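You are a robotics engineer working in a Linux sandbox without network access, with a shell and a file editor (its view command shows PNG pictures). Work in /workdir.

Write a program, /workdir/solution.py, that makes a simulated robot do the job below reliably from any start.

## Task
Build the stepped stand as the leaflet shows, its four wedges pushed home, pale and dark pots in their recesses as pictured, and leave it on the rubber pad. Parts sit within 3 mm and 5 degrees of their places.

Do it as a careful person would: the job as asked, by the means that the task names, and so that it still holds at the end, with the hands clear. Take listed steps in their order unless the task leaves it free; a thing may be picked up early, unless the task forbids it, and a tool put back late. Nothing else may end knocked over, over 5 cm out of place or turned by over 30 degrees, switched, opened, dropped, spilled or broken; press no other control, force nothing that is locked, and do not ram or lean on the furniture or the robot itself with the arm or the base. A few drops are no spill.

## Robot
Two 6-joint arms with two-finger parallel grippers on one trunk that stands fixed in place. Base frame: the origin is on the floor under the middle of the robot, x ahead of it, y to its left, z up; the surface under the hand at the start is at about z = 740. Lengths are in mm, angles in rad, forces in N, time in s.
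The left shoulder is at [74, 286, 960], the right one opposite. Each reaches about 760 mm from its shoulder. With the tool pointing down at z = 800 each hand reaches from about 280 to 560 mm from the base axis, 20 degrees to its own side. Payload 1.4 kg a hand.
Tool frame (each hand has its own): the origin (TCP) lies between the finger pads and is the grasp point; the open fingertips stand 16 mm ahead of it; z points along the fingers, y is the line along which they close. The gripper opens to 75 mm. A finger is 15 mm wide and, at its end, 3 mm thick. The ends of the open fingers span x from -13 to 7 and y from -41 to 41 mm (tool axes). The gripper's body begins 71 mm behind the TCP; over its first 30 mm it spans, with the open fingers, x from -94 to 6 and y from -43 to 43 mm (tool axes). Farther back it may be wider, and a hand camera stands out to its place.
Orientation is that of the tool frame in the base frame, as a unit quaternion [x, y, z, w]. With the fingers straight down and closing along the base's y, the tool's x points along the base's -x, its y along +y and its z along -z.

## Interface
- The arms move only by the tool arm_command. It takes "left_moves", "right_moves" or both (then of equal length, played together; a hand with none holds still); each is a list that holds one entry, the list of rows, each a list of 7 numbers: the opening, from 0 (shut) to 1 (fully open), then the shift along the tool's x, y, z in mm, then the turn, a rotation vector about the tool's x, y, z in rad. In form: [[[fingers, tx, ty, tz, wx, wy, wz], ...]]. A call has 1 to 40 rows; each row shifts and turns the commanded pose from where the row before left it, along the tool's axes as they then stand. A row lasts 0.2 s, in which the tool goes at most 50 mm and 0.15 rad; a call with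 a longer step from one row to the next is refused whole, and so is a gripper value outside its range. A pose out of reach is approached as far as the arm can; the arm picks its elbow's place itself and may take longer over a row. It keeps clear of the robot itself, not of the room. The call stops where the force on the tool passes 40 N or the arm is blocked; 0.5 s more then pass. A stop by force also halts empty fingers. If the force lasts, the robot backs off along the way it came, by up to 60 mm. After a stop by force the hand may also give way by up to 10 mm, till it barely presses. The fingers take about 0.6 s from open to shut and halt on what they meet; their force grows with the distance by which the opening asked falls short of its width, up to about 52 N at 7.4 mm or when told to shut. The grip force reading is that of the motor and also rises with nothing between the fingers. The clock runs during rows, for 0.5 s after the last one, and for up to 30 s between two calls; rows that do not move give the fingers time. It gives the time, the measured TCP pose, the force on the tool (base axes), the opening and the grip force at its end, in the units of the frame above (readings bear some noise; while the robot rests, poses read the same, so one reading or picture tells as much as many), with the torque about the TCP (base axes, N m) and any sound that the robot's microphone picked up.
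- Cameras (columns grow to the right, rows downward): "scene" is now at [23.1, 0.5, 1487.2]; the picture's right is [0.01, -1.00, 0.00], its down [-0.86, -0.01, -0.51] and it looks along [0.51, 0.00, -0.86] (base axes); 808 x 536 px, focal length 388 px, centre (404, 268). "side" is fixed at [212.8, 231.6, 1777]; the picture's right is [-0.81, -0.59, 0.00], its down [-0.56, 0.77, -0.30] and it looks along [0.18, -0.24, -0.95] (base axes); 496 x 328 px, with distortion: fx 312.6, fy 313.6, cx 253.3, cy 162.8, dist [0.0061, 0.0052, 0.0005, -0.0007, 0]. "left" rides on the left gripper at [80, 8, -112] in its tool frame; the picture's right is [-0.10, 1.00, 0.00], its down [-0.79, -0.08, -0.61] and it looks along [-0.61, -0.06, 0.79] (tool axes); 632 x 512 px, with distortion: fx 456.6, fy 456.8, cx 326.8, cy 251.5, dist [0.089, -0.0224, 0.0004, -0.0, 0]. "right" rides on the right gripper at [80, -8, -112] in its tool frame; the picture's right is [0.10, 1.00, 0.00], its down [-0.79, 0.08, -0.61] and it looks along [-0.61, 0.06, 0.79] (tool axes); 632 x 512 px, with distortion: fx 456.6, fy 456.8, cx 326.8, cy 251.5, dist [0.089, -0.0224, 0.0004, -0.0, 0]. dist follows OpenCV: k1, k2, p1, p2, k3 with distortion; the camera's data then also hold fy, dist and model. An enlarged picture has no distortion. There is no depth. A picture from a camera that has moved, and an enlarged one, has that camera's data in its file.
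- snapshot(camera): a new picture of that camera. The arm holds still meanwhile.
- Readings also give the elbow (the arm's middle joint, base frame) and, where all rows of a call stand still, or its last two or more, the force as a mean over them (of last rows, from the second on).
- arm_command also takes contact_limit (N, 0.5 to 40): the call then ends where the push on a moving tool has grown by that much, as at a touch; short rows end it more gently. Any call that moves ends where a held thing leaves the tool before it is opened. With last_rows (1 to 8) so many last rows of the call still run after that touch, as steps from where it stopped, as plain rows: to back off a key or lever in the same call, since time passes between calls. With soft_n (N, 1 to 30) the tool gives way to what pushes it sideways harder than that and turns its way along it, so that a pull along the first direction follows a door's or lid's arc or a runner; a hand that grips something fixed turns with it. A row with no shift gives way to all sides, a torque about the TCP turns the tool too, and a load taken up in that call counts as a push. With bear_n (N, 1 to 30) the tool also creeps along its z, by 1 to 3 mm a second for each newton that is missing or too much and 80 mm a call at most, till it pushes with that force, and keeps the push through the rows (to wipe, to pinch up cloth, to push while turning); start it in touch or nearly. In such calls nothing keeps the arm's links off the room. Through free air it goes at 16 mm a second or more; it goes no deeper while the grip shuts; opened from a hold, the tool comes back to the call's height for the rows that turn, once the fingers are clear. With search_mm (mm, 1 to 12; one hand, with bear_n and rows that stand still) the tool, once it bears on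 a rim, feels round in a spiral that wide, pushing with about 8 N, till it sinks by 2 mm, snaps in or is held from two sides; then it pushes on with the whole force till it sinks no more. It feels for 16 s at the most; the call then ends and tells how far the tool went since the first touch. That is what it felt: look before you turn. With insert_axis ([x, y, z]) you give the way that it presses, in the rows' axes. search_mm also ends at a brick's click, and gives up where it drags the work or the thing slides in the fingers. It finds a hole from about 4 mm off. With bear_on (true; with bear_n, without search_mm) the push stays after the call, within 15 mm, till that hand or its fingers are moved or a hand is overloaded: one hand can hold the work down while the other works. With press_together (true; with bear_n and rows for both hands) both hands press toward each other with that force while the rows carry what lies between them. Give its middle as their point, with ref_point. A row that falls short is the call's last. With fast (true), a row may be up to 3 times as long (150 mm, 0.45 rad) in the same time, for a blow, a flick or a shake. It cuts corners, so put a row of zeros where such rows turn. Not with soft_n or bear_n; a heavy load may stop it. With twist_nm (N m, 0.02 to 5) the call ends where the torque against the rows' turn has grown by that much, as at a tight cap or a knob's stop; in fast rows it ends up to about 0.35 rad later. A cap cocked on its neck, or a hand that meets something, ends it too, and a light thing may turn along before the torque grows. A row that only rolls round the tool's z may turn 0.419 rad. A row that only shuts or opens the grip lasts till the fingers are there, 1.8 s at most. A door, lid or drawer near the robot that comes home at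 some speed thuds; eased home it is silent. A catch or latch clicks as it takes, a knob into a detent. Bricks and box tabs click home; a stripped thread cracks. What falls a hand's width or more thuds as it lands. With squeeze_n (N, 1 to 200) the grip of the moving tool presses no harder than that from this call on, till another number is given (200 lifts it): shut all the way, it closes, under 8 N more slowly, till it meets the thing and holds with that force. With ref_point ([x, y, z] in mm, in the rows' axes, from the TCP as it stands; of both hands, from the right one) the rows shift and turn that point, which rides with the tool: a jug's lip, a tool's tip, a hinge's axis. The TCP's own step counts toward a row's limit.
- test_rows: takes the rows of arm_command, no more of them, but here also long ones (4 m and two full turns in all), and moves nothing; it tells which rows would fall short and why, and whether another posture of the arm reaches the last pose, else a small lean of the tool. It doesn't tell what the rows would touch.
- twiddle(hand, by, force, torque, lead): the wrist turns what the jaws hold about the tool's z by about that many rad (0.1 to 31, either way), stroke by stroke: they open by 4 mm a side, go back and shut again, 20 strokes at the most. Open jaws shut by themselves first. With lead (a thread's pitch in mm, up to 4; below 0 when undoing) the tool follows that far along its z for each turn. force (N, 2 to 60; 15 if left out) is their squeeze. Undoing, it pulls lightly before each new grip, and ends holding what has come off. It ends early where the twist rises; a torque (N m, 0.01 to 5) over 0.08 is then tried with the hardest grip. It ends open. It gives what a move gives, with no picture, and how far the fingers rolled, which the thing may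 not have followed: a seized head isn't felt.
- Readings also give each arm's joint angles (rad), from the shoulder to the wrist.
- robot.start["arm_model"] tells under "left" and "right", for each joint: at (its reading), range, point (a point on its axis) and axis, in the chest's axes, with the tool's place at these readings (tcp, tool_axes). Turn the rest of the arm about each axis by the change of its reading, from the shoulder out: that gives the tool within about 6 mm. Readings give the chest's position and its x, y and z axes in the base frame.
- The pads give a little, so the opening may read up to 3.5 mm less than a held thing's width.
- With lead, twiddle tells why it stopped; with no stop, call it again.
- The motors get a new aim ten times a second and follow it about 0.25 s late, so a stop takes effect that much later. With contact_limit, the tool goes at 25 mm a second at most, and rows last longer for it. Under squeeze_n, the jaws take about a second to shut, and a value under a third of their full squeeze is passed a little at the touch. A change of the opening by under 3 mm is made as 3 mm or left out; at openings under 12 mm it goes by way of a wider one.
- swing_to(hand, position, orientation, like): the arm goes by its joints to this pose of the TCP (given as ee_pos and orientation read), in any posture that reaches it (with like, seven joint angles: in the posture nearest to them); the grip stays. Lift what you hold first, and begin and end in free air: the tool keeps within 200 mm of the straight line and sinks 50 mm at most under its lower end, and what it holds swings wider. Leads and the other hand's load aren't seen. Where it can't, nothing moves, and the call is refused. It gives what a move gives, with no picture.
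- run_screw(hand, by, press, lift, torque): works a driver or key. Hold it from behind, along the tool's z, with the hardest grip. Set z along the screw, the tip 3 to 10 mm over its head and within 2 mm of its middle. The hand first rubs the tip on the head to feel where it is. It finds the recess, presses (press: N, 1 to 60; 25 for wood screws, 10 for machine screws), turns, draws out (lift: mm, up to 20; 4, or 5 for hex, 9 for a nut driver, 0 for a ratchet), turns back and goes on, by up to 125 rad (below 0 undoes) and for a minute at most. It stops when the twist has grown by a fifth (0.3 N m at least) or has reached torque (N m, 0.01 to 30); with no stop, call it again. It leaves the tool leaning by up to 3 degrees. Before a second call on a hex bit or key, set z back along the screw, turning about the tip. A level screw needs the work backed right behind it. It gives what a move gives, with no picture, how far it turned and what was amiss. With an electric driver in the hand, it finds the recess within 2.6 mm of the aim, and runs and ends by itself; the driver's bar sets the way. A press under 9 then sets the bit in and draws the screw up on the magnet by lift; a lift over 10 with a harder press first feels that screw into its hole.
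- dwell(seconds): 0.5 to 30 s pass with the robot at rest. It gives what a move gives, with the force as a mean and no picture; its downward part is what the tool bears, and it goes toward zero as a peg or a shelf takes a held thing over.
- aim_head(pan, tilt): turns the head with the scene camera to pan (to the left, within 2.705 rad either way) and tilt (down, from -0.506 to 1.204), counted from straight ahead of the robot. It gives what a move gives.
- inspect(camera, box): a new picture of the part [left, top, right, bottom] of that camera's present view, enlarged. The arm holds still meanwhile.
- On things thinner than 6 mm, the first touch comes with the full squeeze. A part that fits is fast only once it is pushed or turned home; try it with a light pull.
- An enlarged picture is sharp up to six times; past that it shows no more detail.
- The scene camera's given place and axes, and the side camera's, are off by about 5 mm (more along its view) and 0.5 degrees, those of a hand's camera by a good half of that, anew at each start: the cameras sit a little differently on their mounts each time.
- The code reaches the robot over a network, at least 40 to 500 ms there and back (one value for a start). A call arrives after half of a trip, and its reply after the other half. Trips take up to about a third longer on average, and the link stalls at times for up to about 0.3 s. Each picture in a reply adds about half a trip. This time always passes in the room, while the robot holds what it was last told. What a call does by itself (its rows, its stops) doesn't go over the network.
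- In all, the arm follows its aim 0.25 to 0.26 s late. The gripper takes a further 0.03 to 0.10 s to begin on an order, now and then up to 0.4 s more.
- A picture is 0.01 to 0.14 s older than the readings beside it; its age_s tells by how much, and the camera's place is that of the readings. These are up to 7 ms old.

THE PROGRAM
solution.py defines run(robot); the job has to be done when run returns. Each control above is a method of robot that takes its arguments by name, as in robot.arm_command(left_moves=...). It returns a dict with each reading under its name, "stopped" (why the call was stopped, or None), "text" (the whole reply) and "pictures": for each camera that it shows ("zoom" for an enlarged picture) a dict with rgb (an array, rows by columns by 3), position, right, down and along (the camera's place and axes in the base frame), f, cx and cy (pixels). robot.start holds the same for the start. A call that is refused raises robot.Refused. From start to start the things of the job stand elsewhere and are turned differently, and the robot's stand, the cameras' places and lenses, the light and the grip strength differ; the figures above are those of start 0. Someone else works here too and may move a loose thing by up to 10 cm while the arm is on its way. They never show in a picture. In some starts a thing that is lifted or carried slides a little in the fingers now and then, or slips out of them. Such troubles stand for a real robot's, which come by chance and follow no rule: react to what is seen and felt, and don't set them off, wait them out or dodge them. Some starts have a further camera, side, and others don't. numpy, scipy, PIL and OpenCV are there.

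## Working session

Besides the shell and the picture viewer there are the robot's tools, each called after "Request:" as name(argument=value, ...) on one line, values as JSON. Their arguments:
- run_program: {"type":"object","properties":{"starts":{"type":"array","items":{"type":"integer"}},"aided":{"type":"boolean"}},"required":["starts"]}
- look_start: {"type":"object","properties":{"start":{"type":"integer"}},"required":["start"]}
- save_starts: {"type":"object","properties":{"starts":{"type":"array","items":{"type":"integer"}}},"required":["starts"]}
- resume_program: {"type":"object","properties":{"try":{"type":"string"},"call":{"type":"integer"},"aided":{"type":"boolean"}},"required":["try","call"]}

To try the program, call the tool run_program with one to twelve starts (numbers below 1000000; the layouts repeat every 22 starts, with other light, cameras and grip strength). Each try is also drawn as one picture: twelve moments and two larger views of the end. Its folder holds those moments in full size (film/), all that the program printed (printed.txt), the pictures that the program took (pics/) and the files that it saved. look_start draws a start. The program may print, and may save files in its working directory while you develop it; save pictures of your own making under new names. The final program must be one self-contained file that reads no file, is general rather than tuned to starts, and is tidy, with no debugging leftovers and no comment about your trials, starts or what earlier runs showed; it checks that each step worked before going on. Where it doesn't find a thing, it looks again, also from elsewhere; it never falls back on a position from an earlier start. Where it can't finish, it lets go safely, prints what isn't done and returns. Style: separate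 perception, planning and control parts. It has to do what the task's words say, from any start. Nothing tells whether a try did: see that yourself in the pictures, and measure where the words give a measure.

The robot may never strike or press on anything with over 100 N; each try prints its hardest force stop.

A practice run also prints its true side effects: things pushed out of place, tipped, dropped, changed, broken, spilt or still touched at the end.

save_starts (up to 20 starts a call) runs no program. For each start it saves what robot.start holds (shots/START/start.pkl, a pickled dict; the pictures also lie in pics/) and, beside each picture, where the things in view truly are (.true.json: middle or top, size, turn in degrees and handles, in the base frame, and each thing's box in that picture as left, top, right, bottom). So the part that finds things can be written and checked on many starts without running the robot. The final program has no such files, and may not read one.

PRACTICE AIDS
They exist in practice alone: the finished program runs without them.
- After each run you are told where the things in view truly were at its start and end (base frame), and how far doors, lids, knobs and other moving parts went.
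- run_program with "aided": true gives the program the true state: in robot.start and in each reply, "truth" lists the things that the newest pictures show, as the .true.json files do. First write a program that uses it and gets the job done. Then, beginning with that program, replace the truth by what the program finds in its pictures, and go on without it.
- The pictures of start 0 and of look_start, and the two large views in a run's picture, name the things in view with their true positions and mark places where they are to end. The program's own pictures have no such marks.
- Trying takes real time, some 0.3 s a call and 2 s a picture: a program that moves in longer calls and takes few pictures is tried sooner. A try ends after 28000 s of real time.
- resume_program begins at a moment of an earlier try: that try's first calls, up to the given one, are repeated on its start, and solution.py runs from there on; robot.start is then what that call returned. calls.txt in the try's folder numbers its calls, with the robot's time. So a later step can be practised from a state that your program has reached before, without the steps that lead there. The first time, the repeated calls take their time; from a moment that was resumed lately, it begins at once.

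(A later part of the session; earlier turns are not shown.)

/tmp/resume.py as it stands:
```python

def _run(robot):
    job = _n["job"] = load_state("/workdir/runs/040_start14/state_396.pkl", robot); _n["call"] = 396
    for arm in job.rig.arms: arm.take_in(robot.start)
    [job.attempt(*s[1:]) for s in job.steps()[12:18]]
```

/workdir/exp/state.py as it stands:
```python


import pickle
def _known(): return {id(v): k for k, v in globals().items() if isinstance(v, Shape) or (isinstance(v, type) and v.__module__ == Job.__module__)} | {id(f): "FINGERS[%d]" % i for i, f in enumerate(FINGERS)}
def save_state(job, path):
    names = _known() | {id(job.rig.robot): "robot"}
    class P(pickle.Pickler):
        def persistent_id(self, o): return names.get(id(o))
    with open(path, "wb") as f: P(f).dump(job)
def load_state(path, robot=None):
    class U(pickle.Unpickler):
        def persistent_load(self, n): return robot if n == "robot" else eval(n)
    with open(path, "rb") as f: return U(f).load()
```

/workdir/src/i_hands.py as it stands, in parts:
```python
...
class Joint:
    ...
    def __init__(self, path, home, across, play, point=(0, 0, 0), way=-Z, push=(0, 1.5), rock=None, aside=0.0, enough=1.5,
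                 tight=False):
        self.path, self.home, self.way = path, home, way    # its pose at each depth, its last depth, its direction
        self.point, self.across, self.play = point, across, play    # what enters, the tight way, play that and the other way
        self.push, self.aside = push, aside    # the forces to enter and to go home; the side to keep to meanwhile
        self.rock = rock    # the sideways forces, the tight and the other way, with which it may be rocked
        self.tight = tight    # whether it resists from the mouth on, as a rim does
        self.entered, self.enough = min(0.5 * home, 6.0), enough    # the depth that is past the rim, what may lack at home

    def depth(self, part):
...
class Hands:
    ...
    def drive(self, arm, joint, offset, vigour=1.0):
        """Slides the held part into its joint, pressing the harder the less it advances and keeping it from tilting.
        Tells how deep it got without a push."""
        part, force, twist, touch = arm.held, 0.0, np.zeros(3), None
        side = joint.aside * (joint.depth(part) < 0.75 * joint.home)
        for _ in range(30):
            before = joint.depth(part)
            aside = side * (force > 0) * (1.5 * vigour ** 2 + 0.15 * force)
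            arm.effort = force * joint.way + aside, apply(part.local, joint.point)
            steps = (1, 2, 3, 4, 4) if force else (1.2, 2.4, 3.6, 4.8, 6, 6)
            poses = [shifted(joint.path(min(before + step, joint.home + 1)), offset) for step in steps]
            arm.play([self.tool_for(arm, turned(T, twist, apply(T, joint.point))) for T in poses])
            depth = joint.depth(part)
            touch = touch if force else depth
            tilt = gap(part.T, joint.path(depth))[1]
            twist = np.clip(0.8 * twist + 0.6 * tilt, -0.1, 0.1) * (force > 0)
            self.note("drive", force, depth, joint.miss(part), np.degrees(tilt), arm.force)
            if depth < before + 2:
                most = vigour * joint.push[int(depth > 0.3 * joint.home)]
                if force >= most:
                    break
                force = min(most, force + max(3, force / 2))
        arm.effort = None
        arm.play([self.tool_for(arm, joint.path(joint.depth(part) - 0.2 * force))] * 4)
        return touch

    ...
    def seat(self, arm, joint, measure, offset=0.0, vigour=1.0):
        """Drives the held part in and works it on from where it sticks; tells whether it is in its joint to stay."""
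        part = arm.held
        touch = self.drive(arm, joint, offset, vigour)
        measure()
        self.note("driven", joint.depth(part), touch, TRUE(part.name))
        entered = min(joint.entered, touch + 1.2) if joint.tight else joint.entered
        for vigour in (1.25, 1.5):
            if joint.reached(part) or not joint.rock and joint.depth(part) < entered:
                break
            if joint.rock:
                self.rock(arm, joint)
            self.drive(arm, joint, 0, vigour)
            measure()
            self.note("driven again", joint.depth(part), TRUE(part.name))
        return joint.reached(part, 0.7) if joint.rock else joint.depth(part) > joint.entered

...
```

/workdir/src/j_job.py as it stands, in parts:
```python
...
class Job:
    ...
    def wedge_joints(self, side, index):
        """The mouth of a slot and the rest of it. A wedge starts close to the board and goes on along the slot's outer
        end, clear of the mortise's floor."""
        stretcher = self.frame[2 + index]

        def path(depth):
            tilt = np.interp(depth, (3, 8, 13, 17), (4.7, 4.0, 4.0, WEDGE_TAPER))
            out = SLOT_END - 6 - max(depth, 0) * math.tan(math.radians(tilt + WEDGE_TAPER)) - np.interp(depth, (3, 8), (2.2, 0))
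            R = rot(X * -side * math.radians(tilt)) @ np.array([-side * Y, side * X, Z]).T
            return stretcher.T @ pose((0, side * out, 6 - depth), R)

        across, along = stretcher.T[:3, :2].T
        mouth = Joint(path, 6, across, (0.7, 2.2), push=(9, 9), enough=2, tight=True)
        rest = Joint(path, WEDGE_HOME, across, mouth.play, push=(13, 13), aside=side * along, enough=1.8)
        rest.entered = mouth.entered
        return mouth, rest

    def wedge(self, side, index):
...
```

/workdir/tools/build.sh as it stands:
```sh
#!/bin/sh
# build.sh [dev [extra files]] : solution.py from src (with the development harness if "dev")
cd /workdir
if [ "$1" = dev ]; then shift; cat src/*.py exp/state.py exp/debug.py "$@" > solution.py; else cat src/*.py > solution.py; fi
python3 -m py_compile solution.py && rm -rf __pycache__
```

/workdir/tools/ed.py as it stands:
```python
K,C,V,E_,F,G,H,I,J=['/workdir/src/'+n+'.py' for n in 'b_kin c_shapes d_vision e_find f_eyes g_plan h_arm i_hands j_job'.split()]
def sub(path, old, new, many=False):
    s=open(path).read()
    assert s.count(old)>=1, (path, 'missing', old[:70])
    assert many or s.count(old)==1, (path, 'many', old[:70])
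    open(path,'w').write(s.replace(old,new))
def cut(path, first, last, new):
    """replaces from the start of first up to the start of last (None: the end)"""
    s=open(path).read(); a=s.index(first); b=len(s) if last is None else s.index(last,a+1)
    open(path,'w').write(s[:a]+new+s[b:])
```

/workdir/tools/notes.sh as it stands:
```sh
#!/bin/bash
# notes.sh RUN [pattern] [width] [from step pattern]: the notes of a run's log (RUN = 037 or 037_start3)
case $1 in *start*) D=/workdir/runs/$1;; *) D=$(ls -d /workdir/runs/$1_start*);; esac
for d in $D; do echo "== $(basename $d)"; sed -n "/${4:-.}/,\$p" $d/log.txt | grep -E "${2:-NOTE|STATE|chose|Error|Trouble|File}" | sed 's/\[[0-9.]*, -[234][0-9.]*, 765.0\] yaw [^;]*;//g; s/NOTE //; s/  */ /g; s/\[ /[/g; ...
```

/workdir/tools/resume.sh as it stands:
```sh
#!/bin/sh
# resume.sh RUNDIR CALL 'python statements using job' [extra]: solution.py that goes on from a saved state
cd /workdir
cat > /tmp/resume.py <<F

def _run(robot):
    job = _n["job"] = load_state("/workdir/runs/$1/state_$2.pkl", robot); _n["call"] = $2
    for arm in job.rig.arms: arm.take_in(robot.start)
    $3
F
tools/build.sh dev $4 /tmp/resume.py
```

Request:
resume_program(try="040_start19", call=656, aided=true)

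```text
start 19: the program ran to its end; ended at 1063 s after 76 calls; force stops 0; side effects: none; picture: runs/042_start19/film.png
truly, at the start (base frame, mm): rubber pad top [365.0, -50.0, 744.0], turned -90.0 degrees; stepped side board middle [349.0, -229.0, 847.0], turned 0.0 degrees; stepped side board middle [349.0, -281.0, 847.0], turned 0.0 degrees; tenoned stretcher middle [514.0, 218.0, 746.0], turned -92.0 degrees; tenoned stretcher middle [568.0, 205.0, 746.0], turned -91.0 degrees; wedge middle [520.0, -309.0, 765.0], turned 0.0 degrees; wedge middle [520.0, -343.0, 765.0], turned 0.0 degrees; wedge middle [520.0, -377.0, 765.0], turned 0.0 degrees; step shelf middle [265.0, 220.0, 745.0], turned -85.0 degrees; pale little pot middle [347.0, -370.0, 768.0], turned 27.0 degrees; dark little pot middle [449.0, -338.0, 768.0], turned 30.0 degrees; step shelf middle [356.0, 216.0, 745.0], turned -86.0 degrees; dark little pot middle [655.0, -386.0, 768.0], turned -136.0 degrees; pale little pot middle [540.0, -233.0, 768.0], turned 169.0 degrees; step shelf middle [445.0, 222.0, 745.0], turned -90.0 degrees; pale little pot middle [429.0, -425.0, 768.0], turned 7.0 degrees
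truly, at the end (base frame, mm): rubber pad top [365.0, -50.0, 744.0], turned -90.0 degrees; stepped side board middle [354.0, -153.0, 847.0], turned 0.0 degrees; stepped side board middle [353.0, 19.0, 846.0], turned 0.0 degrees; tenoned stretcher middle [413.0, -67.0, 772.0], turned -90.0 degrees; tenoned stretcher middle [289.0, -67.0, 772.0], turned -90.0 degrees; wedge middle [413.0, -167.0, 777.0], turned -90.0 degrees; wedge middle [413.0, 33.0, 778.0], turned -90.0 degrees; step shelf middle [402.0, -66.0, 871.0], turned -90.0 degrees; pale little pot middle [347.0, -370.0, 768.0], turned 27.0 degrees; dark little pot middle [449.0, -338.0, 768.0], turned 30.0 degrees; step shelf middle [341.0, -67.0, 839.0], turned -90.0 degrees; dark little pot middle [655.0, -386.0, 768.0], turned -136.0 degrees; pale little pot middle [540.0, -233.0, 768.0], turned 169.0 degrees; step shelf middle [279.0, -66.0, 807.0], turned -90.0 degrees; pale little pot middle [429.0, -425.0, 768.0], turned 7.0 degrees; dark little pot middle [261.0, -341.0, 768.0], turned 159.0 degrees
```

```bash
cd /workdir && N=50 tools/notes.sh 042_start19 "NOTE (line|driv|left|watch|TROU|rock)" 120 | grep -v "drive 0.00"
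```

```text
== 042_start19
[658 960s] watch [349. -60. 744.] [-0. -0. -0.] [0.1 -85.8 0. ] [-0.1 0. -0.2] 0.84 [-0.2 85.7 0. ] [-0.1 -0. -0.2] 0.88
[684 1001s] line [0.4 0.6 0. ] -1.31
[692 1012s] driven 18.28 17.99 
[696 1017s] line [0.4 0.9 0. ] -0.48
[699 1020s] line [-0.1 1. 0. ] -0.16
[702 1023s] line [0.5 -0.7 0. ] -2.92
[705 1026s] line [0.6 -1.4 0. ] -0.92
[708 1030s] line [-0.5 -0.6 0. ] 0.63
[713 1036s] driven 7.02 6.59 
[717 1040s] line [-0.4 0.1 0. ] -4.74
[722 1050s] drive 1.50 10.12 [-0.3 0.2 0. ] [-0.1 0.2 -0. ] [1.7 -1. 3.9]
[725 1051s] driven 8.95 9.52 
[730 1056s] left sign True 9.86 [0.1 -0.1 -0.1] [-0.1 -0.5 -0. ] 
```

```bash
cd /workdir && tools/resume.sh 040_start14 396 '[job.attempt(*s[1:]) for s in job.steps()[12:18]]'
```

```text
(no output)
```

Request:
resume_program(try="040_start14", call=396, aided=true)

```text
start 14: the program ran to its end; ended at 1428 s after 485 calls; force stops 0; side effects: none; picture: runs/043_start14/film.png
truly, at the start (base frame, mm): rubber pad top [415.0, -100.0, 744.0], turned -90.0 degrees; stepped side board middle [400.0, -279.0, 847.0], turned 0.0 degrees; stepped side board middle [400.0, -331.0, 847.0], turned 0.0 degrees; tenoned stretcher middle [576.0, 169.0, 746.0], turned -89.0 degrees; tenoned stretcher middle [636.0, 185.0, 746.0], turned -87.0 degrees; wedge middle [570.0, -359.0, 765.0], turned 0.0 degrees; wedge middle [570.0, -393.0, 765.0], turned 0.0 degrees; wedge middle [570.0, -427.0, 765.0], turned 0.0 degrees; wedge middle [570.0, -461.0, 765.0], turned 0.0 degrees; step shelf middle [306.0, 170.0, 745.0], turned -86.0 degrees; pale little pot middle [399.0, -393.0, 768.0], turned 107.0 degrees; dark little pot middle [307.0, -402.0, 768.0], turned 152.0 degrees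; step shelf middle [403.0, 175.0, 745.0], turned -83.0 degrees; dark little pot middle [636.0, -288.0, 768.0], turned 171.0 degrees; pale little pot middle [373.0, -480.0, 768.0], turned -101.0 degrees; step shelf middle [491.0, 162.0, 745.0], turned -90.0 degrees
truly, at the end (base frame, mm): rubber pad top [415.0, -100.0, 744.0], turned -90.0 degrees; stepped side board middle [407.0, -201.0, 847.0], turned 1.0 degrees; stepped side board middle [405.0, -30.0, 847.0], turned 1.0 degrees; tenoned stretcher middle [465.0, -115.0, 772.0], turned -89.0 degrees; tenoned stretcher middle [342.0, -117.0, 772.0], turned -89.0 degrees; wedge middle [343.0, -217.0, 778.0], turned 90.0 degrees; wedge middle [466.0, -215.0, 779.0], turned 90.0 degrees; wedge middle [464.0, -15.0, 779.0], turned -87.0 degrees; step shelf middle [331.0, -116.0, 807.0], turned -90.0 degrees; pale little pot middle [399.0, -393.0, 768.0], turned 107.0 degrees; dark little pot middle [307.0, -402.0, 768.0], turned 152.0 degrees; step shelf middle [456.0, -114.0, 871.0], turned -89.0 degrees; dark little pot middle [636.0, -288.0, 768.0], turned 171.0 degrees; pale little pot middle [373.0, -480.0, 768.0], turned -101.0 degrees; step shelf middle [394.0, -115.0, 839.0], turned -89.0 degrees; pale little pot middle [645.0, -442.0, 768.0], turned -173.0 degrees
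```

```bash
cd /workdir && N=70 tools/notes.sh 043_start14 "NOTE (driven|left|TROU|rock)|STATE" 62; grep -c "NOTE line" runs/043_start14/log.txt; python3 tools/score.py 043
```

```text
== 043_start14
[396 0s] STATE wedge -1 1 step 12
[459 745s] driven 0.71 -2.19 [341, -216, 778] yaw 90.0 tilt 5 
[468 758s] driven again 4.18 [341, -216, 778] yaw 90.0 tilt 5 
[479 775s] driven 13.69 4.81 [341, -216, 778] yaw 90.0 tilt 6 
[489 791s] driven again 16.79 [341, -217, 778] yaw 89.0 tilt 6
[494 796s] left wedge True 16.78 [-0.2 0. 1.7] [-0. 0.1 0. ] [
[494 796s] STATE wedge 1 1 step 12
[564 920s] driven 2.13 -0.84 [341, -216, 778] yaw 90.0 tilt 6 
[573 934s] driven again 6.15 [341, -216, 778] yaw 90.0 tilt 5 
[583 950s] driven 15.98 6.25 [341, -217, 778] yaw 90.0 tilt 5 
[592 964s] driven again 16.42 [342, -217, 778] yaw 90.0 tilt 5
[602 979s] driven again 18.86 [343, -216, 780] yaw 90.0 tilt 5
[607 985s] left wedge True 18.42 [0. -0.6 0.1] [0.1 -0.3 -0.4]
[607 985s] STATE shelf 0 step 12
[639 1040s] driven 5.55 6.26 [331, -118, 816] yaw -89.0 tilt 3
[657 1066s] driven 10.13 10.04 [331, -118, 807] yaw -90.0 tilt
[662 1072s] left shelf True 9.91 [-0.1 -0.7 0. ] [-0. -0. -0.2
[662 1072s] STATE shelf 1 step 12
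[691 1125s] driven 9.70 9.06 [331, -118, 807] yaw -90.0 tilt 0
[706 1148s] driven 7.54 8.99 [331, -118, 807] yaw -89.0 tilt 0
[707 1159s] rocked 10.79 [0.1 -1. 0. ]
[712 1164s] driven again 9.88 [331, -117, 807] yaw -89.0 tilt 
[717 1170s] left shelf True 9.85 [0.5 -0.5 -0.2] [-0.2 -0.2 0.
[717 1170s] STATE shelf 2 step 12
[743 1218s] driven 4.48 5.82 [331, -117, 807] yaw -89.0 tilt 0
[769 1258s] driven 9.44 10.40 [331, -117, 807] yaw -89.0 tilt 
[774 1264s] left shelf True 10.06 [0.3 -0.6 -0.4] [-0.2 0.1 -0
[774 1264s] STATE sign step 12
[809 1331s] driven 18.31 18.68 
[834 1362s] driven 6.61 5.44 
[858 1392s] driven 0.44 0.77 
[873 1413s] driven 9.28 7.94 
[878 1419s] left sign True 9.77 [0.8 -1.3 0. ] [-0.1 -0.6 -0. 
34
043_start14 span 171 str . . | wed -1,-0,-0.5 -0,-0,-0.5 | she . . . | sig  | pot far far far far far far
```

```bash
cd /workdir && cat > /tmp/e.py <<'E'
exec(open('/workdir/tools/ed.py').read())
sub(I,'''        for vigour in (1.25, 1.5):
            if joint.reached''','''        for vigour in (1.25, 1.5, 1.9)[:None if joint.tight else 2]:
            if joint.reached''')
sub(I,'''aside = side * (force > 0) * (1.5 * vigour ** 2 + 0.15 * force)''','''aside = side * (force > 0) * min(1.5 * vigour ** 2 + 0.15 * force, 5)''')
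sub(J,'''aside=side * along, enough=1.8)
        rest.entered = mouth.entered
        return mouth, rest
''','''aside=side * along, enough=1.8, tight=True)
        return mouth, rest
''')
sub(I,'''        self.entered, self.enough = min(0.5 * home, 6.0), enough    # the depth that is past the rim, what may lack at home
''','''        self.entered = min(0.5 * home, 3.0 if tight else 6.0)    # the depth that is past the rim
        self.enough = enough    # what may lack at home
''')
E
python3 /tmp/e.py && tools/build.sh dev
```

```text
(no output)
```

Request:
run_program(starts=[23,24,26,29,30,31,32,33,35,37,47,58], aided=true)

```text
start 23: the program ran to its end; ended at 266 s after 307 calls; force stops 0; side effects: none; picture: runs/044_start23/film.png
truly, at the start (base frame, mm): rubber pad top [415.0, -50.0, 744.0], turned -90.0 degrees; stepped side board middle [400.0, -229.0, 847.0], turned 0.0 degrees; stepped side board middle [400.0, -281.0, 847.0], turned 0.0 degrees; tenoned stretcher middle [571.0, 219.0, 746.0], turned -87.0 degrees; tenoned stretcher middle [628.0, 194.0, 746.0], turned -89.0 degrees; wedge middle [570.0, -309.0, 765.0], turned 0.0 degrees; wedge middle [570.0, -343.0, 765.0], turned 0.0 degrees; wedge middle [570.0, -377.0, 765.0], turned 0.0 degrees; wedge middle [570.0, -411.0, 765.0], turned 0.0 degrees; step shelf middle [313.0, 216.0, 745.0], turned -94.0 degrees; pale little pot middle [297.0, -336.0, 768.0], turned -102.0 degrees; dark little pot middle [330.0, -440.0, 768.0], turned -151.0 degrees; step shelf middle [403.0, 212.0, 745.0], turned -90.0 degrees; dark little pot middle [424.0, -422.0, 768.0], turned 95.0 degrees; pale little pot middle [587.0, -215.0, 768.0], turned -46.0 degrees; step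 shelf middle [500.0, 237.0, 745.0], turned -92.0 degrees
truly, at the end (base frame, mm): rubber pad top [415.0, -50.0, 744.0], turned -90.0 degrees; stepped side board middle [400.0, -229.0, 847.0], turned 0.0 degrees; stepped side board middle [400.0, -281.0, 847.0], turned 0.0 degrees; tenoned stretcher middle [571.0, 219.0, 746.0], turned -87.0 degrees; tenoned stretcher middle [628.0, 194.0, 746.0], turned -89.0 degrees; wedge middle [570.0, -309.0, 765.0], turned 0.0 degrees; wedge middle [570.0, -343.0, 765.0], turned 0.0 degrees; wedge middle [570.0, -377.0, 765.0], turned 0.0 degrees; wedge middle [570.0, -411.0, 765.0], turned 0.0 degrees; step shelf middle [313.0, 216.0, 745.0], turned -94.0 degrees; pale little pot middle [297.0, -336.0, 768.0], turned -102.0 degrees; dark little pot middle [330.0, -440.0, 768.0], turned -151.0 degrees; step shelf middle [403.0, 212.0, 745.0], turned -90.0 degrees; dark little pot middle [424.0, -422.0, 768.0], turned 95.0 degrees; pale little pot middle [587.0, -215.0, 768.0], turned -46.0 degrees; step shelf middle [500.0, 237.0, 745.0], turned -92.0 degrees
Stopped: not all of the kit is to be seen. Not done: finding the kit, the first board, the stretchers, the second board, the wedges, the shelves, the sign, the pots, the last check.

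start 24: the program ran to its end; ended at 1993 s after 1115 calls; force stops 0; side effects: none; picture: runs/044_start24/film.png
truly, at the start (base frame, mm): rubber pad top [415.0, -50.0, 744.0], turned -90.0 degrees; stepped side board middle [399.0, -229.0, 847.0], turned 0.0 degrees; stepped side board middle [399.0, -281.0, 847.0], turned 0.0 degrees; tenoned stretcher middle [574.0, 221.0, 746.0], turned -88.0 degrees; tenoned stretcher middle [629.0, 215.0, 746.0], turned -90.0 degrees; wedge middle [570.0, -309.0, 765.0], turned 0.0 degrees; wedge middle [570.0, -343.0, 765.0], turned 0.0 degrees; wedge middle [570.0, -377.0, 765.0], turned 0.0 degrees; wedge middle [570.0, -411.0, 765.0], turned 0.0 degrees; step shelf middle [305.0, 221.0, 745.0], turned -93.0 degrees; pale little pot middle [590.0, -215.0, 768.0], turned -18.0 degrees; dark little pot middle [302.0, -388.0, 768.0], turned -105.0 degrees; step shelf middle [407.0, 222.0, 745.0], turned -94.0 degrees; dark little pot middle [380.0, -382.0, 768.0], turned -25.0 degrees; pale little pot middle [413.0, -465.0, 768.0], turned 93.0 degrees; step shelf middle [491.0, 212.0, 745.0], turned -90.0 degrees
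truly, at the end (base frame, mm): rubber pad top [415.0, -50.0, 744.0], turned -90.0 degrees; stepped side board middle [403.0, -153.0, 846.0], turned -1.0 degrees; stepped side board middle [405.0, 18.0, 846.0], turned -1.0 degrees; tenoned stretcher middle [463.0, -68.0, 772.0], turned -91.0 degrees; tenoned stretcher middle [339.0, -67.0, 772.0], turned -91.0 degrees; wedge middle [338.0, -167.0, 778.0], turned 89.0 degrees; wedge middle [340.0, 33.0, 778.0], turned -90.0 degrees; wedge middle [462.0, -168.0, 778.0], turned -92.0 degrees; wedge middle [464.0, 32.0, 781.0], turned -89.0 degrees; step shelf middle [330.0, -67.0, 807.0], turned -91.0 degrees; pale little pot middle [331.0, -26.0, 835.0], turned -91.0 degrees; dark little pot middle [392.0, -27.0, 867.0], turned -1.0 degrees; step shelf middle [454.0, -67.0, 871.0], turned -91.0 degrees; dark little pot middle [330.0, -107.0, 835.0], turned -1.0 degrees; pale little pot middle [392.0, -107.0, 867.0], turned 179.0 degrees; step shelf middle [392.0, -67.0, 839.0], turned -91.0 degrees
The stand is built.

start 26: the program ran to its end; ended at 1714 s after 1028 calls; force stops 0; side effects: none; picture: runs/044_start26/film.png
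truly, at the start (base frame, mm): rubber pad top [415.0, 0.0, 744.0], turned -90.0 degrees; stepped side board middle [399.0, -179.0, 847.0], turned 0.0 degrees; stepped side board middle [399.0, -231.0, 847.0], turned 0.0 degrees; tenoned stretcher middle [576.0, 254.0, 746.0], turned -89.0 degrees; tenoned stretcher middle [626.0, 274.0, 746.0], turned -90.0 degrees; wedge middle [570.0, -259.0, 765.0], turned 0.0 degrees; wedge middle [570.0, -293.0, 765.0], turned 0.0 degrees; wedge middle [570.0, -327.0, 765.0], turned 0.0 degrees; wedge middle [570.0, -361.0, 765.0], turned 0.0 degrees; step shelf middle [313.0, 268.0, 745.0], turned -90.0 degrees; pale little pot middle [377.0, -361.0, 768.0], turned 75.0 degrees; dark little pot middle [287.0, -316.0, 768.0], turned 53.0 degrees; step shelf middle [409.0, 265.0, 745.0], turned -93.0 degrees; dark little pot middle [582.0, -157.0, 768.0], turned -27.0 degrees; pale little pot middle [710.0, -237.0, 768.0], turned -124.0 degrees; step shelf middle [498.0, 277.0, 745.0], turned -89.0 degrees
truly, at the end (base frame, mm): stepped side board middle [404.0, -102.0, 847.0], turned 0.0 degrees; stepped side board middle [403.0, 70.0, 846.0], turned 0.0 degrees; tenoned stretcher middle [463.0, -16.0, 772.0], turned -90.0 degrees; tenoned stretcher middle [339.0, -17.0, 772.0], turned -90.0 degrees; wedge middle [340.0, -116.0, 778.0], turned 90.0 degrees; wedge middle [338.0, 83.0, 778.0], turned -89.0 degrees; wedge middle [464.0, -116.0, 777.0], turned -90.0 degrees; wedge middle [462.0, 84.0, 777.0], turned -89.0 degrees; step shelf middle [329.0, -16.0, 807.0], turned -89.0 degrees; pale little pot middle [330.0, 23.0, 835.0], turned 91.0 degrees; dark little pot middle [390.0, 23.0, 867.0], turned 91.0 degrees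; step shelf middle [390.0, -16.0, 839.0], turned -90.0 degrees; dark little pot middle [582.0, -157.0, 768.0], turned -27.0 degrees; pale little pot middle [785.0, -249.0, 761.0], turned -91.0 degrees; step shelf middle [453.0, -15.0, 871.0], turned -90.0 degrees; pale little pot middle [391.0, -55.0, 867.0], turned 1.0 degrees
Stopped: the pot went astray. Not done: the pots, the last check.

start 29: the program ran to its end; ended at 1836 s after 1025 calls; force stops 0; side effects: none; picture: runs/044_start29/film.png
truly, at the start (base frame, mm): rubber pad top [415.0, 0.0, 744.0], turned -90.0 degrees; stepped side board middle [399.0, -179.0, 847.0], turned 0.0 degrees; stepped side board middle [399.0, -231.0, 847.0], turned 0.0 degrees; tenoned stretcher middle [567.0, 265.0, 746.0], turned -90.0 degrees; tenoned stretcher middle [621.0, 272.0, 746.0], turned -93.0 degrees; wedge middle [570.0, -259.0, 765.0], turned 0.0 degrees; wedge middle [570.0, -293.0, 765.0], turned 0.0 degrees; wedge middle [570.0, -327.0, 765.0], turned 0.0 degrees; wedge middle [570.0, -361.0, 765.0], turned 0.0 degrees; step shelf middle [315.0, 262.0, 745.0], turned -90.0 degrees; pale little pot middle [307.0, -285.0, 768.0], turned -104.0 degrees; dark little pot middle [319.0, -389.0, 768.0], turned -15.0 degrees; step shelf middle [403.0, 262.0, 745.0], turned -90.0 degrees; dark little pot middle [389.0, -309.0, 768.0], turned -79.0 degrees; pale little pot middle [571.0, -187.0, 768.0], turned 27.0 degrees; step shelf middle [485.0, 274.0, 745.0], turned -94.0 degrees
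truly, at the end (base frame, mm): stepped side board middle [406.0, -103.0, 846.0], turned 1.0 degrees; stepped side board middle [404.0, 69.0, 846.0], turned 1.0 degrees; tenoned stretcher middle [464.0, -16.0, 772.0], turned -89.0 degrees; tenoned stretcher middle [341.0, -17.0, 772.0], turned -89.0 degrees; wedge middle [342.0, -117.0, 778.0], turned 90.0 degrees; wedge middle [340.0, 82.0, 778.0], turned -89.0 degrees; wedge middle [465.0, -116.0, 778.0], turned -89.0 degrees; wedge middle [463.0, 84.0, 778.0], turned -89.0 degrees; step shelf middle [331.0, -17.0, 807.0], turned -89.0 degrees; pale little pot middle [331.0, 23.0, 835.0], turned -89.0 degrees; dark little pot middle [454.0, -57.0, 899.0], turned 90.0 degrees; step shelf middle [393.0, -17.0, 839.0], turned -89.0 degrees; dark little pot middle [392.0, 23.0, 867.0], turned -89.0 degrees; pale little pot middle [393.0, -57.0, 867.0], turned 1.0 degrees; step shelf middle [454.0, -17.0, 871.0], turned -89.0 degrees; pale little pot middle [454.0, 22.0, 899.0], turned 1.0 degrees
The stand is built.

start 30: the program ran to its end; ended at 1900 s after 1213 calls; force stops 0; side effects: none; picture: runs/044_start30/film.png
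truly, at the start (base frame, mm): rubber pad top [415.0, 0.0, 744.0], turned -90.0 degrees; stepped side board middle [399.0, -179.0, 847.0], turned 0.0 degrees; stepped side board middle [399.0, -231.0, 847.0], turned 0.0 degrees; tenoned stretcher middle [569.0, 252.0, 746.0], turned -88.0 degrees; tenoned stretcher middle [629.0, 254.0, 746.0], turned -90.0 degrees; wedge middle [570.0, -259.0, 765.0], turned 0.0 degrees; wedge middle [570.0, -293.0, 765.0], turned 0.0 degrees; wedge middle [570.0, -327.0, 765.0], turned 0.0 degrees; wedge middle [570.0, -361.0, 765.0], turned 0.0 degrees; step shelf middle [314.0, 260.0, 745.0], turned -90.0 degrees; pale little pot middle [323.0, -298.0, 768.0], turned 44.0 degrees; dark little pot middle [317.0, -396.0, 768.0], turned -92.0 degrees; step shelf middle [414.0, 266.0, 745.0], turned -90.0 degrees; dark little pot middle [429.0, -301.0, 768.0], turned -67.0 degrees; pale little pot middle [394.0, -383.0, 768.0], turned -77.0 degrees; step shelf middle [498.0, 261.0, 745.0], turned -88.0 degrees
truly, at the end (base frame, mm): stepped side board middle [403.0, -103.0, 846.0], turned 1.0 degrees; stepped side board middle [403.0, 69.0, 847.0], turned 1.0 degrees; tenoned stretcher middle [463.0, -16.0, 772.0], turned -90.0 degrees; tenoned stretcher middle [339.0, -18.0, 772.0], turned -89.0 degrees; wedge middle [339.0, -117.0, 778.0], turned 90.0 degrees; wedge middle [338.0, 82.0, 779.0], turned -88.0 degrees; wedge middle [463.0, -116.0, 779.0], turned -89.0 degrees; wedge middle [462.0, 84.0, 777.0], turned -89.0 degrees; step shelf middle [328.0, -17.0, 807.0], turned -90.0 degrees; pale little pot middle [329.0, 23.0, 835.0], turned 91.0 degrees; dark little pot middle [390.0, 23.0, 867.0], turned 1.0 degrees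; step shelf middle [390.0, -17.0, 839.0], turned -90.0 degrees; dark little pot middle [329.0, -57.0, 835.0], turned -89.0 degrees; pale little pot middle [451.0, 24.0, 899.0], turned 0.0 degrees; step shelf middle [452.0, -17.0, 871.0], turned -90.0 degrees; pale little pot middle [390.0, -57.0, 867.0], turned -89.0 degrees
The stand is built.

start 31: the program ran to its end; ended at 1681 s after 934 calls; force stops 0; side effects: none; picture: runs/044_start31/film.png
truly, at the start (base frame, mm): rubber pad top [365.0, -50.0, 744.0], turned -90.0 degrees; stepped side board middle [350.0, -229.0, 847.0], turned 0.0 degrees; stepped side board middle [350.0, -281.0, 847.0], turned 0.0 degrees; tenoned stretcher middle [518.0, 220.0, 746.0], turned -89.0 degrees; tenoned stretcher middle [587.0, 159.0, 746.0], turned -87.0 degrees; wedge middle [520.0, -309.0, 765.0], turned 0.0 degrees; wedge middle [520.0, -343.0, 765.0], turned 0.0 degrees; wedge middle [520.0, -377.0, 765.0], turned 0.0 degrees; wedge middle [520.0, -411.0, 765.0], turned 0.0 degrees; step shelf middle [277.0, 212.0, 745.0], turned -90.0 degrees; pale little pot middle [331.0, -331.0, 768.0], turned -9.0 degrees; dark little pot middle [239.0, -341.0, 768.0], turned -83.0 degrees; step shelf middle [358.0, 210.0, 745.0], turned -87.0 degrees; dark little pot middle [587.0, -359.0, 768.0], turned -89.0 degrees; pale little pot middle [408.0, -434.0, 768.0], turned 117.0 degrees; step shelf middle [442.0, 223.0, 745.0], turned -89.0 degrees
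truly, at the end (base frame, mm): rubber pad top [365.0, -50.0, 744.0], turned -90.0 degrees; stepped side board middle [356.0, -151.0, 846.0], turned 1.0 degrees; stepped side board middle [353.0, 21.0, 846.0], turned 1.0 degrees; tenoned stretcher middle [414.0, -65.0, 772.0], turned -89.0 degrees; tenoned stretcher middle [290.0, -66.0, 772.0], turned -89.0 degrees; wedge middle [291.0, -166.0, 779.0], turned 90.0 degrees; wedge middle [289.0, 34.0, 780.0], turned -88.0 degrees; wedge middle [415.0, -165.0, 778.0], turned -89.0 degrees; wedge middle [413.0, 35.0, 779.0], turned -89.0 degrees; step shelf middle [280.0, -66.0, 807.0], turned -89.0 degrees; pale little pot middle [344.0, -105.0, 867.0], turned 91.0 degrees; dark little pot middle [281.0, -106.0, 835.0], turned 1.0 degrees; step shelf middle [403.0, -65.0, 871.0], turned -89.0 degrees; dark little pot middle [341.0, -24.0, 867.0], turned -89.0 degrees; pale little pot middle [403.0, -25.0, 899.0], turned -179.0 degrees; step shelf middle [342.0, -65.0, 839.0], turned -89.0 degrees
The stand is built.

start 32: the program ran to its end; ended at 694 s after 519 calls; force stops 0; side effects: none; picture: runs/044_start32/film.png
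truly, at the start (base frame, mm): rubber pad top [415.0, -50.0, 744.0], turned -90.0 degrees; stepped side board middle [399.0, -229.0, 847.0], turned 0.0 degrees; stepped side board middle [399.0, -281.0, 847.0], turned 0.0 degrees; tenoned stretcher middle [557.0, 102.0, 746.0], turned 89.0 degrees; tenoned stretcher middle [651.0, 254.0, 746.0], turned -87.0 degrees; wedge middle [570.0, -309.0, 765.0], turned 0.0 degrees; wedge middle [570.0, -343.0, 765.0], turned 0.0 degrees; wedge middle [570.0, -377.0, 765.0], turned 0.0 degrees; wedge middle [570.0, -411.0, 765.0], turned 0.0 degrees; step shelf middle [323.0, 210.0, 745.0], turned -87.0 degrees; pale little pot middle [313.0, -376.0, 768.0], turned 46.0 degrees; dark little pot middle [307.0, -465.0, 768.0], turned -101.0 degrees; step shelf middle [413.0, 210.0, 745.0], turned -88.0 degrees; dark little pot middle [702.0, -420.0, 768.0], turned 166.0 degrees; pale little pot middle [395.0, -427.0, 768.0], turned -107.0 degrees; step shelf middle [494.0, 232.0, 745.0], turned -90.0 degrees
truly, at the end (base frame, mm): rubber pad top [415.0, -50.0, 744.0], turned -90.0 degrees; stepped side board middle [473.0, -180.0, 846.0], turned -2.0 degrees; stepped side board middle [467.0, -5.0, 846.0], turned -3.0 degrees; tenoned stretcher middle [529.0, -95.0, 772.0], turned 92.0 degrees; tenoned stretcher middle [405.0, -91.0, 772.0], turned -88.0 degrees; wedge middle [410.0, -193.0, 796.0], turned 89.0 degrees; wedge middle [570.0, -343.0, 765.0], turned 0.0 degrees; wedge middle [570.0, -377.0, 765.0], turned 0.0 degrees; wedge middle [570.0, -411.0, 765.0], turned 0.0 degrees; step shelf middle [323.0, 211.0, 745.0], turned -87.0 degrees; pale little pot middle [313.0, -376.0, 768.0], turned 46.0 degrees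; dark little pot middle [307.0, -465.0, 768.0], turned -101.0 degrees; step shelf middle [413.0, 210.0, 745.0], turned -88.0 degrees; dark little pot middle [702.0, -420.0, 768.0], turned 166.0 degrees; pale little pot middle [395.0, -427.0, 768.0], turned -107.0 degrees; step shelf middle [494.0, 232.0, 745.0], turned -90.0 degrees
Stopped: the wedge can't be made out in the hand. Not done: the wedges, the shelves, the sign, the pots, the last check.

start 33: the program ran to its end; ended at 883 s after 541 calls; force stops 0; side effects: none; picture: runs/044_start33/film.png
truly, at the start (base frame, mm): rubber pad top [415.0, 0.0, 744.0], turned -90.0 degrees; stepped side board middle [400.0, -179.0, 847.0], turned 0.0 degrees; stepped side board middle [400.0, -231.0, 847.0], turned 0.0 degrees; tenoned stretcher middle [570.0, 251.0, 746.0], turned -90.0 degrees; tenoned stretcher middle [641.0, 313.0, 746.0], turned -93.0 degrees; wedge middle [570.0, -259.0, 765.0], turned 0.0 degrees; wedge middle [570.0, -293.0, 765.0], turned 0.0 degrees; wedge middle [570.0, -327.0, 765.0], turned 0.0 degrees; wedge middle [570.0, -361.0, 765.0], turned 0.0 degrees; step shelf middle [307.0, 271.0, 745.0], turned -85.0 degrees; pale little pot middle [295.0, -314.0, 768.0], turned -76.0 degrees; dark little pot middle [285.0, -396.0, 768.0], turned -140.0 degrees; step shelf middle [403.0, 262.0, 745.0], turned -90.0 degrees; dark little pot middle [401.0, -377.0, 768.0], turned 66.0 degrees; pale little pot middle [721.0, -379.0, 768.0], turned -23.0 degrees; step shelf middle [497.0, 269.0, 745.0], turned -85.0 degrees
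truly, at the end (base frame, mm): rubber pad top [415.0, 0.0, 744.0], turned -90.0 degrees; stepped side board middle [404.0, -103.0, 847.0], turned 0.0 degrees; stepped side board middle [402.0, 69.0, 846.0], turned 1.0 degrees; tenoned stretcher middle [463.0, -17.0, 772.0], turned -89.0 degrees; tenoned stretcher middle [338.0, -18.0, 772.0], turned -89.0 degrees; wedge middle [339.0, -118.0, 779.0], turned 89.0 degrees; wedge middle [337.0, 82.0, 779.0], turned -91.0 degrees; wedge middle [304.0, -9.0, 747.0], turned 61.0 degrees; wedge middle [570.0, -361.0, 765.0], turned 0.0 degrees; step shelf middle [307.0, 271.0, 745.0], turned -85.0 degrees; pale little pot middle [295.0, -314.0, 768.0], turned -76.0 degrees; dark little pot middle [285.0, -396.0, 768.0], turned -140.0 degrees; step shelf middle [403.0, 262.0, 745.0], turned -90.0 degrees; dark little pot middle [401.0, -377.0, 768.0], turned 66.0 degrees; pale little pot middle [721.0, -379.0, 768.0], turned -23.0 degrees; step shelf middle [497.0, 269.0, 745.0], turned -85.0 degrees
Stopped: the wedge can't be brought to its place. Not done: the wedges, the shelves, the sign, the pots, the last check.

start 35: the program ran to its end; ended at 1926 s after 1147 calls; force stops 0; side effects: none; picture: runs/044_start35/film.png
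truly, at the start (base frame, mm): rubber pad top [365.0, -100.0, 744.0], turned -90.0 degrees; stepped side board middle [350.0, -279.0, 847.0], turned 0.0 degrees; stepped side board middle [350.0, -331.0, 847.0], turned 0.0 degrees; tenoned stretcher middle [503.0, 162.0, 746.0], turned -89.0 degrees; tenoned stretcher middle [570.0, 178.0, 746.0], turned -92.0 degrees; wedge middle [520.0, -359.0, 765.0], turned 0.0 degrees; wedge middle [520.0, -393.0, 765.0], turned 0.0 degrees; wedge middle [520.0, -427.0, 765.0], turned 0.0 degrees; wedge middle [520.0, -461.0, 765.0], turned 0.0 degrees; step shelf middle [265.0, 162.0, 745.0], turned -90.0 degrees; pale little pot middle [241.0, -402.0, 768.0], turned -93.0 degrees; dark little pot middle [271.0, -483.0, 768.0], turned -88.0 degrees; step shelf middle [364.0, 166.0, 745.0], turned -92.0 degrees; dark little pot middle [387.0, -472.0, 768.0], turned -1.0 degrees; pale little pot middle [363.0, -394.0, 768.0], turned 143.0 degrees; step shelf middle [441.0, 162.0, 745.0], turned -90.0 degrees
truly, at the end (base frame, mm): rubber pad top [365.0, -100.0, 744.0], turned -90.0 degrees; stepped side board middle [356.0, -200.0, 847.0], turned 1.0 degrees; stepped side board middle [353.0, -29.0, 846.0], turned 1.0 degrees; tenoned stretcher middle [290.0, -116.0, 772.0], turned -89.0 degrees; tenoned stretcher middle [414.0, -114.0, 772.0], turned -89.0 degrees; wedge middle [292.0, -216.0, 777.0], turned 91.0 degrees; wedge middle [288.0, -16.0, 780.0], turned -88.0 degrees; wedge middle [415.0, -214.0, 778.0], turned -90.0 degrees; wedge middle [412.0, -14.0, 778.0], turned -88.0 degrees; step shelf middle [404.0, -114.0, 871.0], turned -89.0 degrees; pale little pot middle [280.0, -76.0, 835.0], turned 2.0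 degrees; dark little pot middle [342.0, -75.0, 867.0], turned 1.0 degrees; step shelf middle [342.0, -115.0, 839.0], turned -89.0 degrees; dark little pot middle [281.0, -156.0, 835.0], turned 91.0 degrees; pale little pot middle [343.0, -155.0, 867.0], turned -179.0 degrees; step shelf middle [281.0, -116.0, 807.0], turned -89.0 degrees
The stand is built.

start 37: the program ran to its end; ended at 429 s after 352 calls; force stops 0; side effects: none; picture: runs/044_start37/film.png
truly, at the start (base frame, mm): rubber pad top [315.0, 0.0, 744.0], turned -90.0 degrees; stepped side board middle [300.0, -179.0, 847.0], turned 0.0 degrees; stepped side board middle [300.0, -231.0, 847.0], turned 0.0 degrees; tenoned stretcher middle [467.0, 265.0, 746.0], turned -90.0 degrees; tenoned stretcher middle [548.0, 113.0, 746.0], turned 91.0 degrees; wedge middle [470.0, -259.0, 765.0], turned 0.0 degrees; wedge middle [470.0, -293.0, 765.0], turned 0.0 degrees; wedge middle [470.0, -327.0, 765.0], turned 0.0 degrees; wedge middle [470.0, -361.0, 765.0], turned 0.0 degrees; step shelf middle [203.0, 263.0, 745.0], turned -94.0 degrees; pale little pot middle [556.0, -284.0, 768.0], turned -58.0 degrees; dark little pot middle [563.0, -379.0, 768.0], turned -121.0 degrees; step shelf middle [312.0, 264.0, 745.0], turned -88.0 degrees; dark little pot middle [477.0, -156.0, 768.0], turned -95.0 degrees; pale little pot middle [231.0, -319.0, 768.0], turned 104.0 degrees; step shelf middle [404.0, 288.0, 745.0], turned -92.0 degrees
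truly, at the end (base frame, mm): rubber pad top [315.0, 0.0, 744.0], turned -90.0 degrees; stepped side board middle [300.0, -179.0, 847.0], turned 0.0 degrees; stepped side board middle [300.0, -231.0, 847.0], turned 0.0 degrees; tenoned stretcher middle [467.0, 265.0, 746.0], turned -90.0 degrees; tenoned stretcher middle [548.0, 113.0, 746.0], turned 91.0 degrees; wedge middle [470.0, -259.0, 765.0], turned 0.0 degrees; wedge middle [470.0, -293.0, 765.0], turned 0.0 degrees; wedge middle [470.0, -327.0, 765.0], turned 0.0 degrees; wedge middle [470.0, -361.0, 765.0], turned 0.0 degrees; step shelf middle [203.0, 263.0, 745.0], turned -94.0 degrees; pale little pot middle [556.0, -284.0, 768.0], turned -58.0 degrees; dark little pot middle [563.0, -379.0, 768.0], turned -121.0 degrees; step shelf middle [312.0, 264.0, 745.0], turned -88.0 degrees; dark little pot middle [477.0, -156.0, 768.0], turned -95.0 degrees; pale little pot middle [231.0, -319.0, 768.0], turned 104.0 degrees; step shelf middle [404.0, 288.0, 745.0], turned -92.0 degrees
Stopped: not all of the kit is to be seen. Not done: finding the kit, the first board, the stretchers, the second board, the wedges, the shelves, the sign, the pots, the last check.

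start 47: the program ran to its end; ended at 348 s after 353 calls; force stops 0; side effects: none; picture: runs/044_start47/film.png
truly, at the start (base frame, mm): rubber pad top [315.0, -100.0, 744.0], turned -90.0 degrees; stepped side board middle [299.0, -279.0, 847.0], turned 0.0 degrees; stepped side board middle [299.0, -331.0, 847.0], turned 0.0 degrees; tenoned stretcher middle [468.0, 171.0, 746.0], turned -89.0 degrees; tenoned stretcher middle [570.0, 92.0, 746.0], turned -90.0 degrees; wedge middle [470.0, -359.0, 765.0], turned 0.0 degrees; wedge middle [470.0, -393.0, 765.0], turned 0.0 degrees; wedge middle [470.0, -427.0, 765.0], turned 0.0 degrees; wedge middle [470.0, -461.0, 765.0], turned 0.0 degrees; step shelf middle [210.0, 168.0, 745.0], turned -89.0 degrees; pale little pot middle [278.0, -419.0, 768.0], turned -81.0 degrees; dark little pot middle [204.0, -498.0, 768.0], turned 30.0 degrees; step shelf middle [303.0, 163.0, 745.0], turned -94.0 degrees; dark little pot middle [383.0, -411.0, 768.0], turned 62.0 degrees; pale little pot middle [380.0, -509.0, 768.0], turned 32.0 degrees; step shelf middle [391.0, 162.0, 745.0], turned -90.0 degrees
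truly, at the end (base frame, mm): rubber pad top [315.0, -100.0, 744.0], turned -90.0 degrees; stepped side board middle [299.0, -279.0, 847.0], turned 0.0 degrees; stepped side board middle [299.0, -331.0, 847.0], turned 0.0 degrees; tenoned stretcher middle [468.0, 171.0, 746.0], turned -89.0 degrees; tenoned stretcher middle [570.0, 92.0, 746.0], turned -90.0 degrees; wedge middle [470.0, -359.0, 765.0], turned 0.0 degrees; wedge middle [470.0, -393.0, 765.0], turned 0.0 degrees; wedge middle [470.0, -427.0, 765.0], turned 0.0 degrees; wedge middle [470.0, -461.0, 765.0], turned 0.0 degrees; step shelf middle [210.0, 168.0, 745.0], turned -89.0 degrees; pale little pot middle [278.0, -419.0, 768.0], turned -81.0 degrees; dark little pot middle [204.0, -498.0, 768.0], turned 30.0 degrees; step shelf middle [303.0, 163.0, 745.0], turned -94.0 degrees; dark little pot middle [383.0, -411.0, 768.0], turned 62.0 degrees; pale little pot middle [380.0, -509.0, 768.0], turned 32.0 degrees; step shelf middle [391.0, 162.0, 745.0], turned -90.0 degrees
Stopped: not all of the kit is to be seen. Not done: finding the kit, the first board, the stretchers, the second board, the wedges, the shelves, the sign, the pots, the last check.

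start 58: the program ran to its end; ended at 1246 s after 822 calls; force stops 0; side effects: none; picture: runs/044_start58/film.png
truly, at the start (base frame, mm): rubber pad top [415.0, -100.0, 744.0], turned -90.0 degrees; stepped side board middle [400.0, -279.0, 847.0], turned 0.0 degrees; stepped side board middle [400.0, -331.0, 847.0], turned 0.0 degrees; tenoned stretcher middle [576.0, 169.0, 746.0], turned -89.0 degrees; tenoned stretcher middle [636.0, 185.0, 746.0], turned -87.0 degrees; wedge middle [570.0, -359.0, 765.0], turned 0.0 degrees; wedge middle [570.0, -393.0, 765.0], turned 0.0 degrees; wedge middle [570.0, -427.0, 765.0], turned 0.0 degrees; wedge middle [570.0, -461.0, 765.0], turned 0.0 degrees; step shelf middle [306.0, 170.0, 745.0], turned -86.0 degrees; pale little pot middle [399.0, -393.0, 768.0], turned 107.0 degrees; dark little pot middle [307.0, -402.0, 768.0], turned 152.0 degrees; step shelf middle [403.0, 175.0, 745.0], turned -83.0 degrees; dark little pot middle [636.0, -288.0, 768.0], turned 171.0 degrees; pale little pot middle [373.0, -480.0, 768.0], turned -101.0 degrees; step shelf middle [491.0, 162.0, 745.0], turned -90.0 degrees
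truly, at the end (base frame, mm): rubber pad top [415.0, -100.0, 744.0], turned -90.0 degrees; stepped side board middle [405.0, -201.0, 847.0], turned 3.0 degrees; stepped side board middle [399.0, -33.0, 846.0], turned 3.0 degrees; tenoned stretcher middle [462.0, -116.0, 772.0], turned -87.0 degrees; tenoned stretcher middle [338.0, -121.0, 772.0], turned -87.0 degrees; wedge middle [342.0, -221.0, 780.0], turned 91.0 degrees; wedge middle [333.0, -21.0, 778.0], turned -87.0 degrees; wedge middle [466.0, -216.0, 780.0], turned 92.0 degrees; wedge middle [457.0, -15.0, 782.0], turned -87.0 degrees; step shelf middle [306.0, 170.0, 745.0], turned -86.0 degrees; pale little pot middle [399.0, -393.0, 768.0], turned 107.0 degrees; dark little pot middle [307.0, -402.0, 768.0], turned 152.0 degrees; step shelf middle [403.0, 175.0, 745.0], turned -83.0 degrees; dark little pot middle [636.0, -288.0, 768.0], turned 171.0 degrees; pale little pot middle [373.0, -480.0, 768.0], turned -101.0 degrees; step shelf middle [491.0, 162.0, 745.0], turned -90.0 degrees
Stopped: the wedge went astray. Not done: the wedges, the shelves, the sign, the pots, the last check.
```

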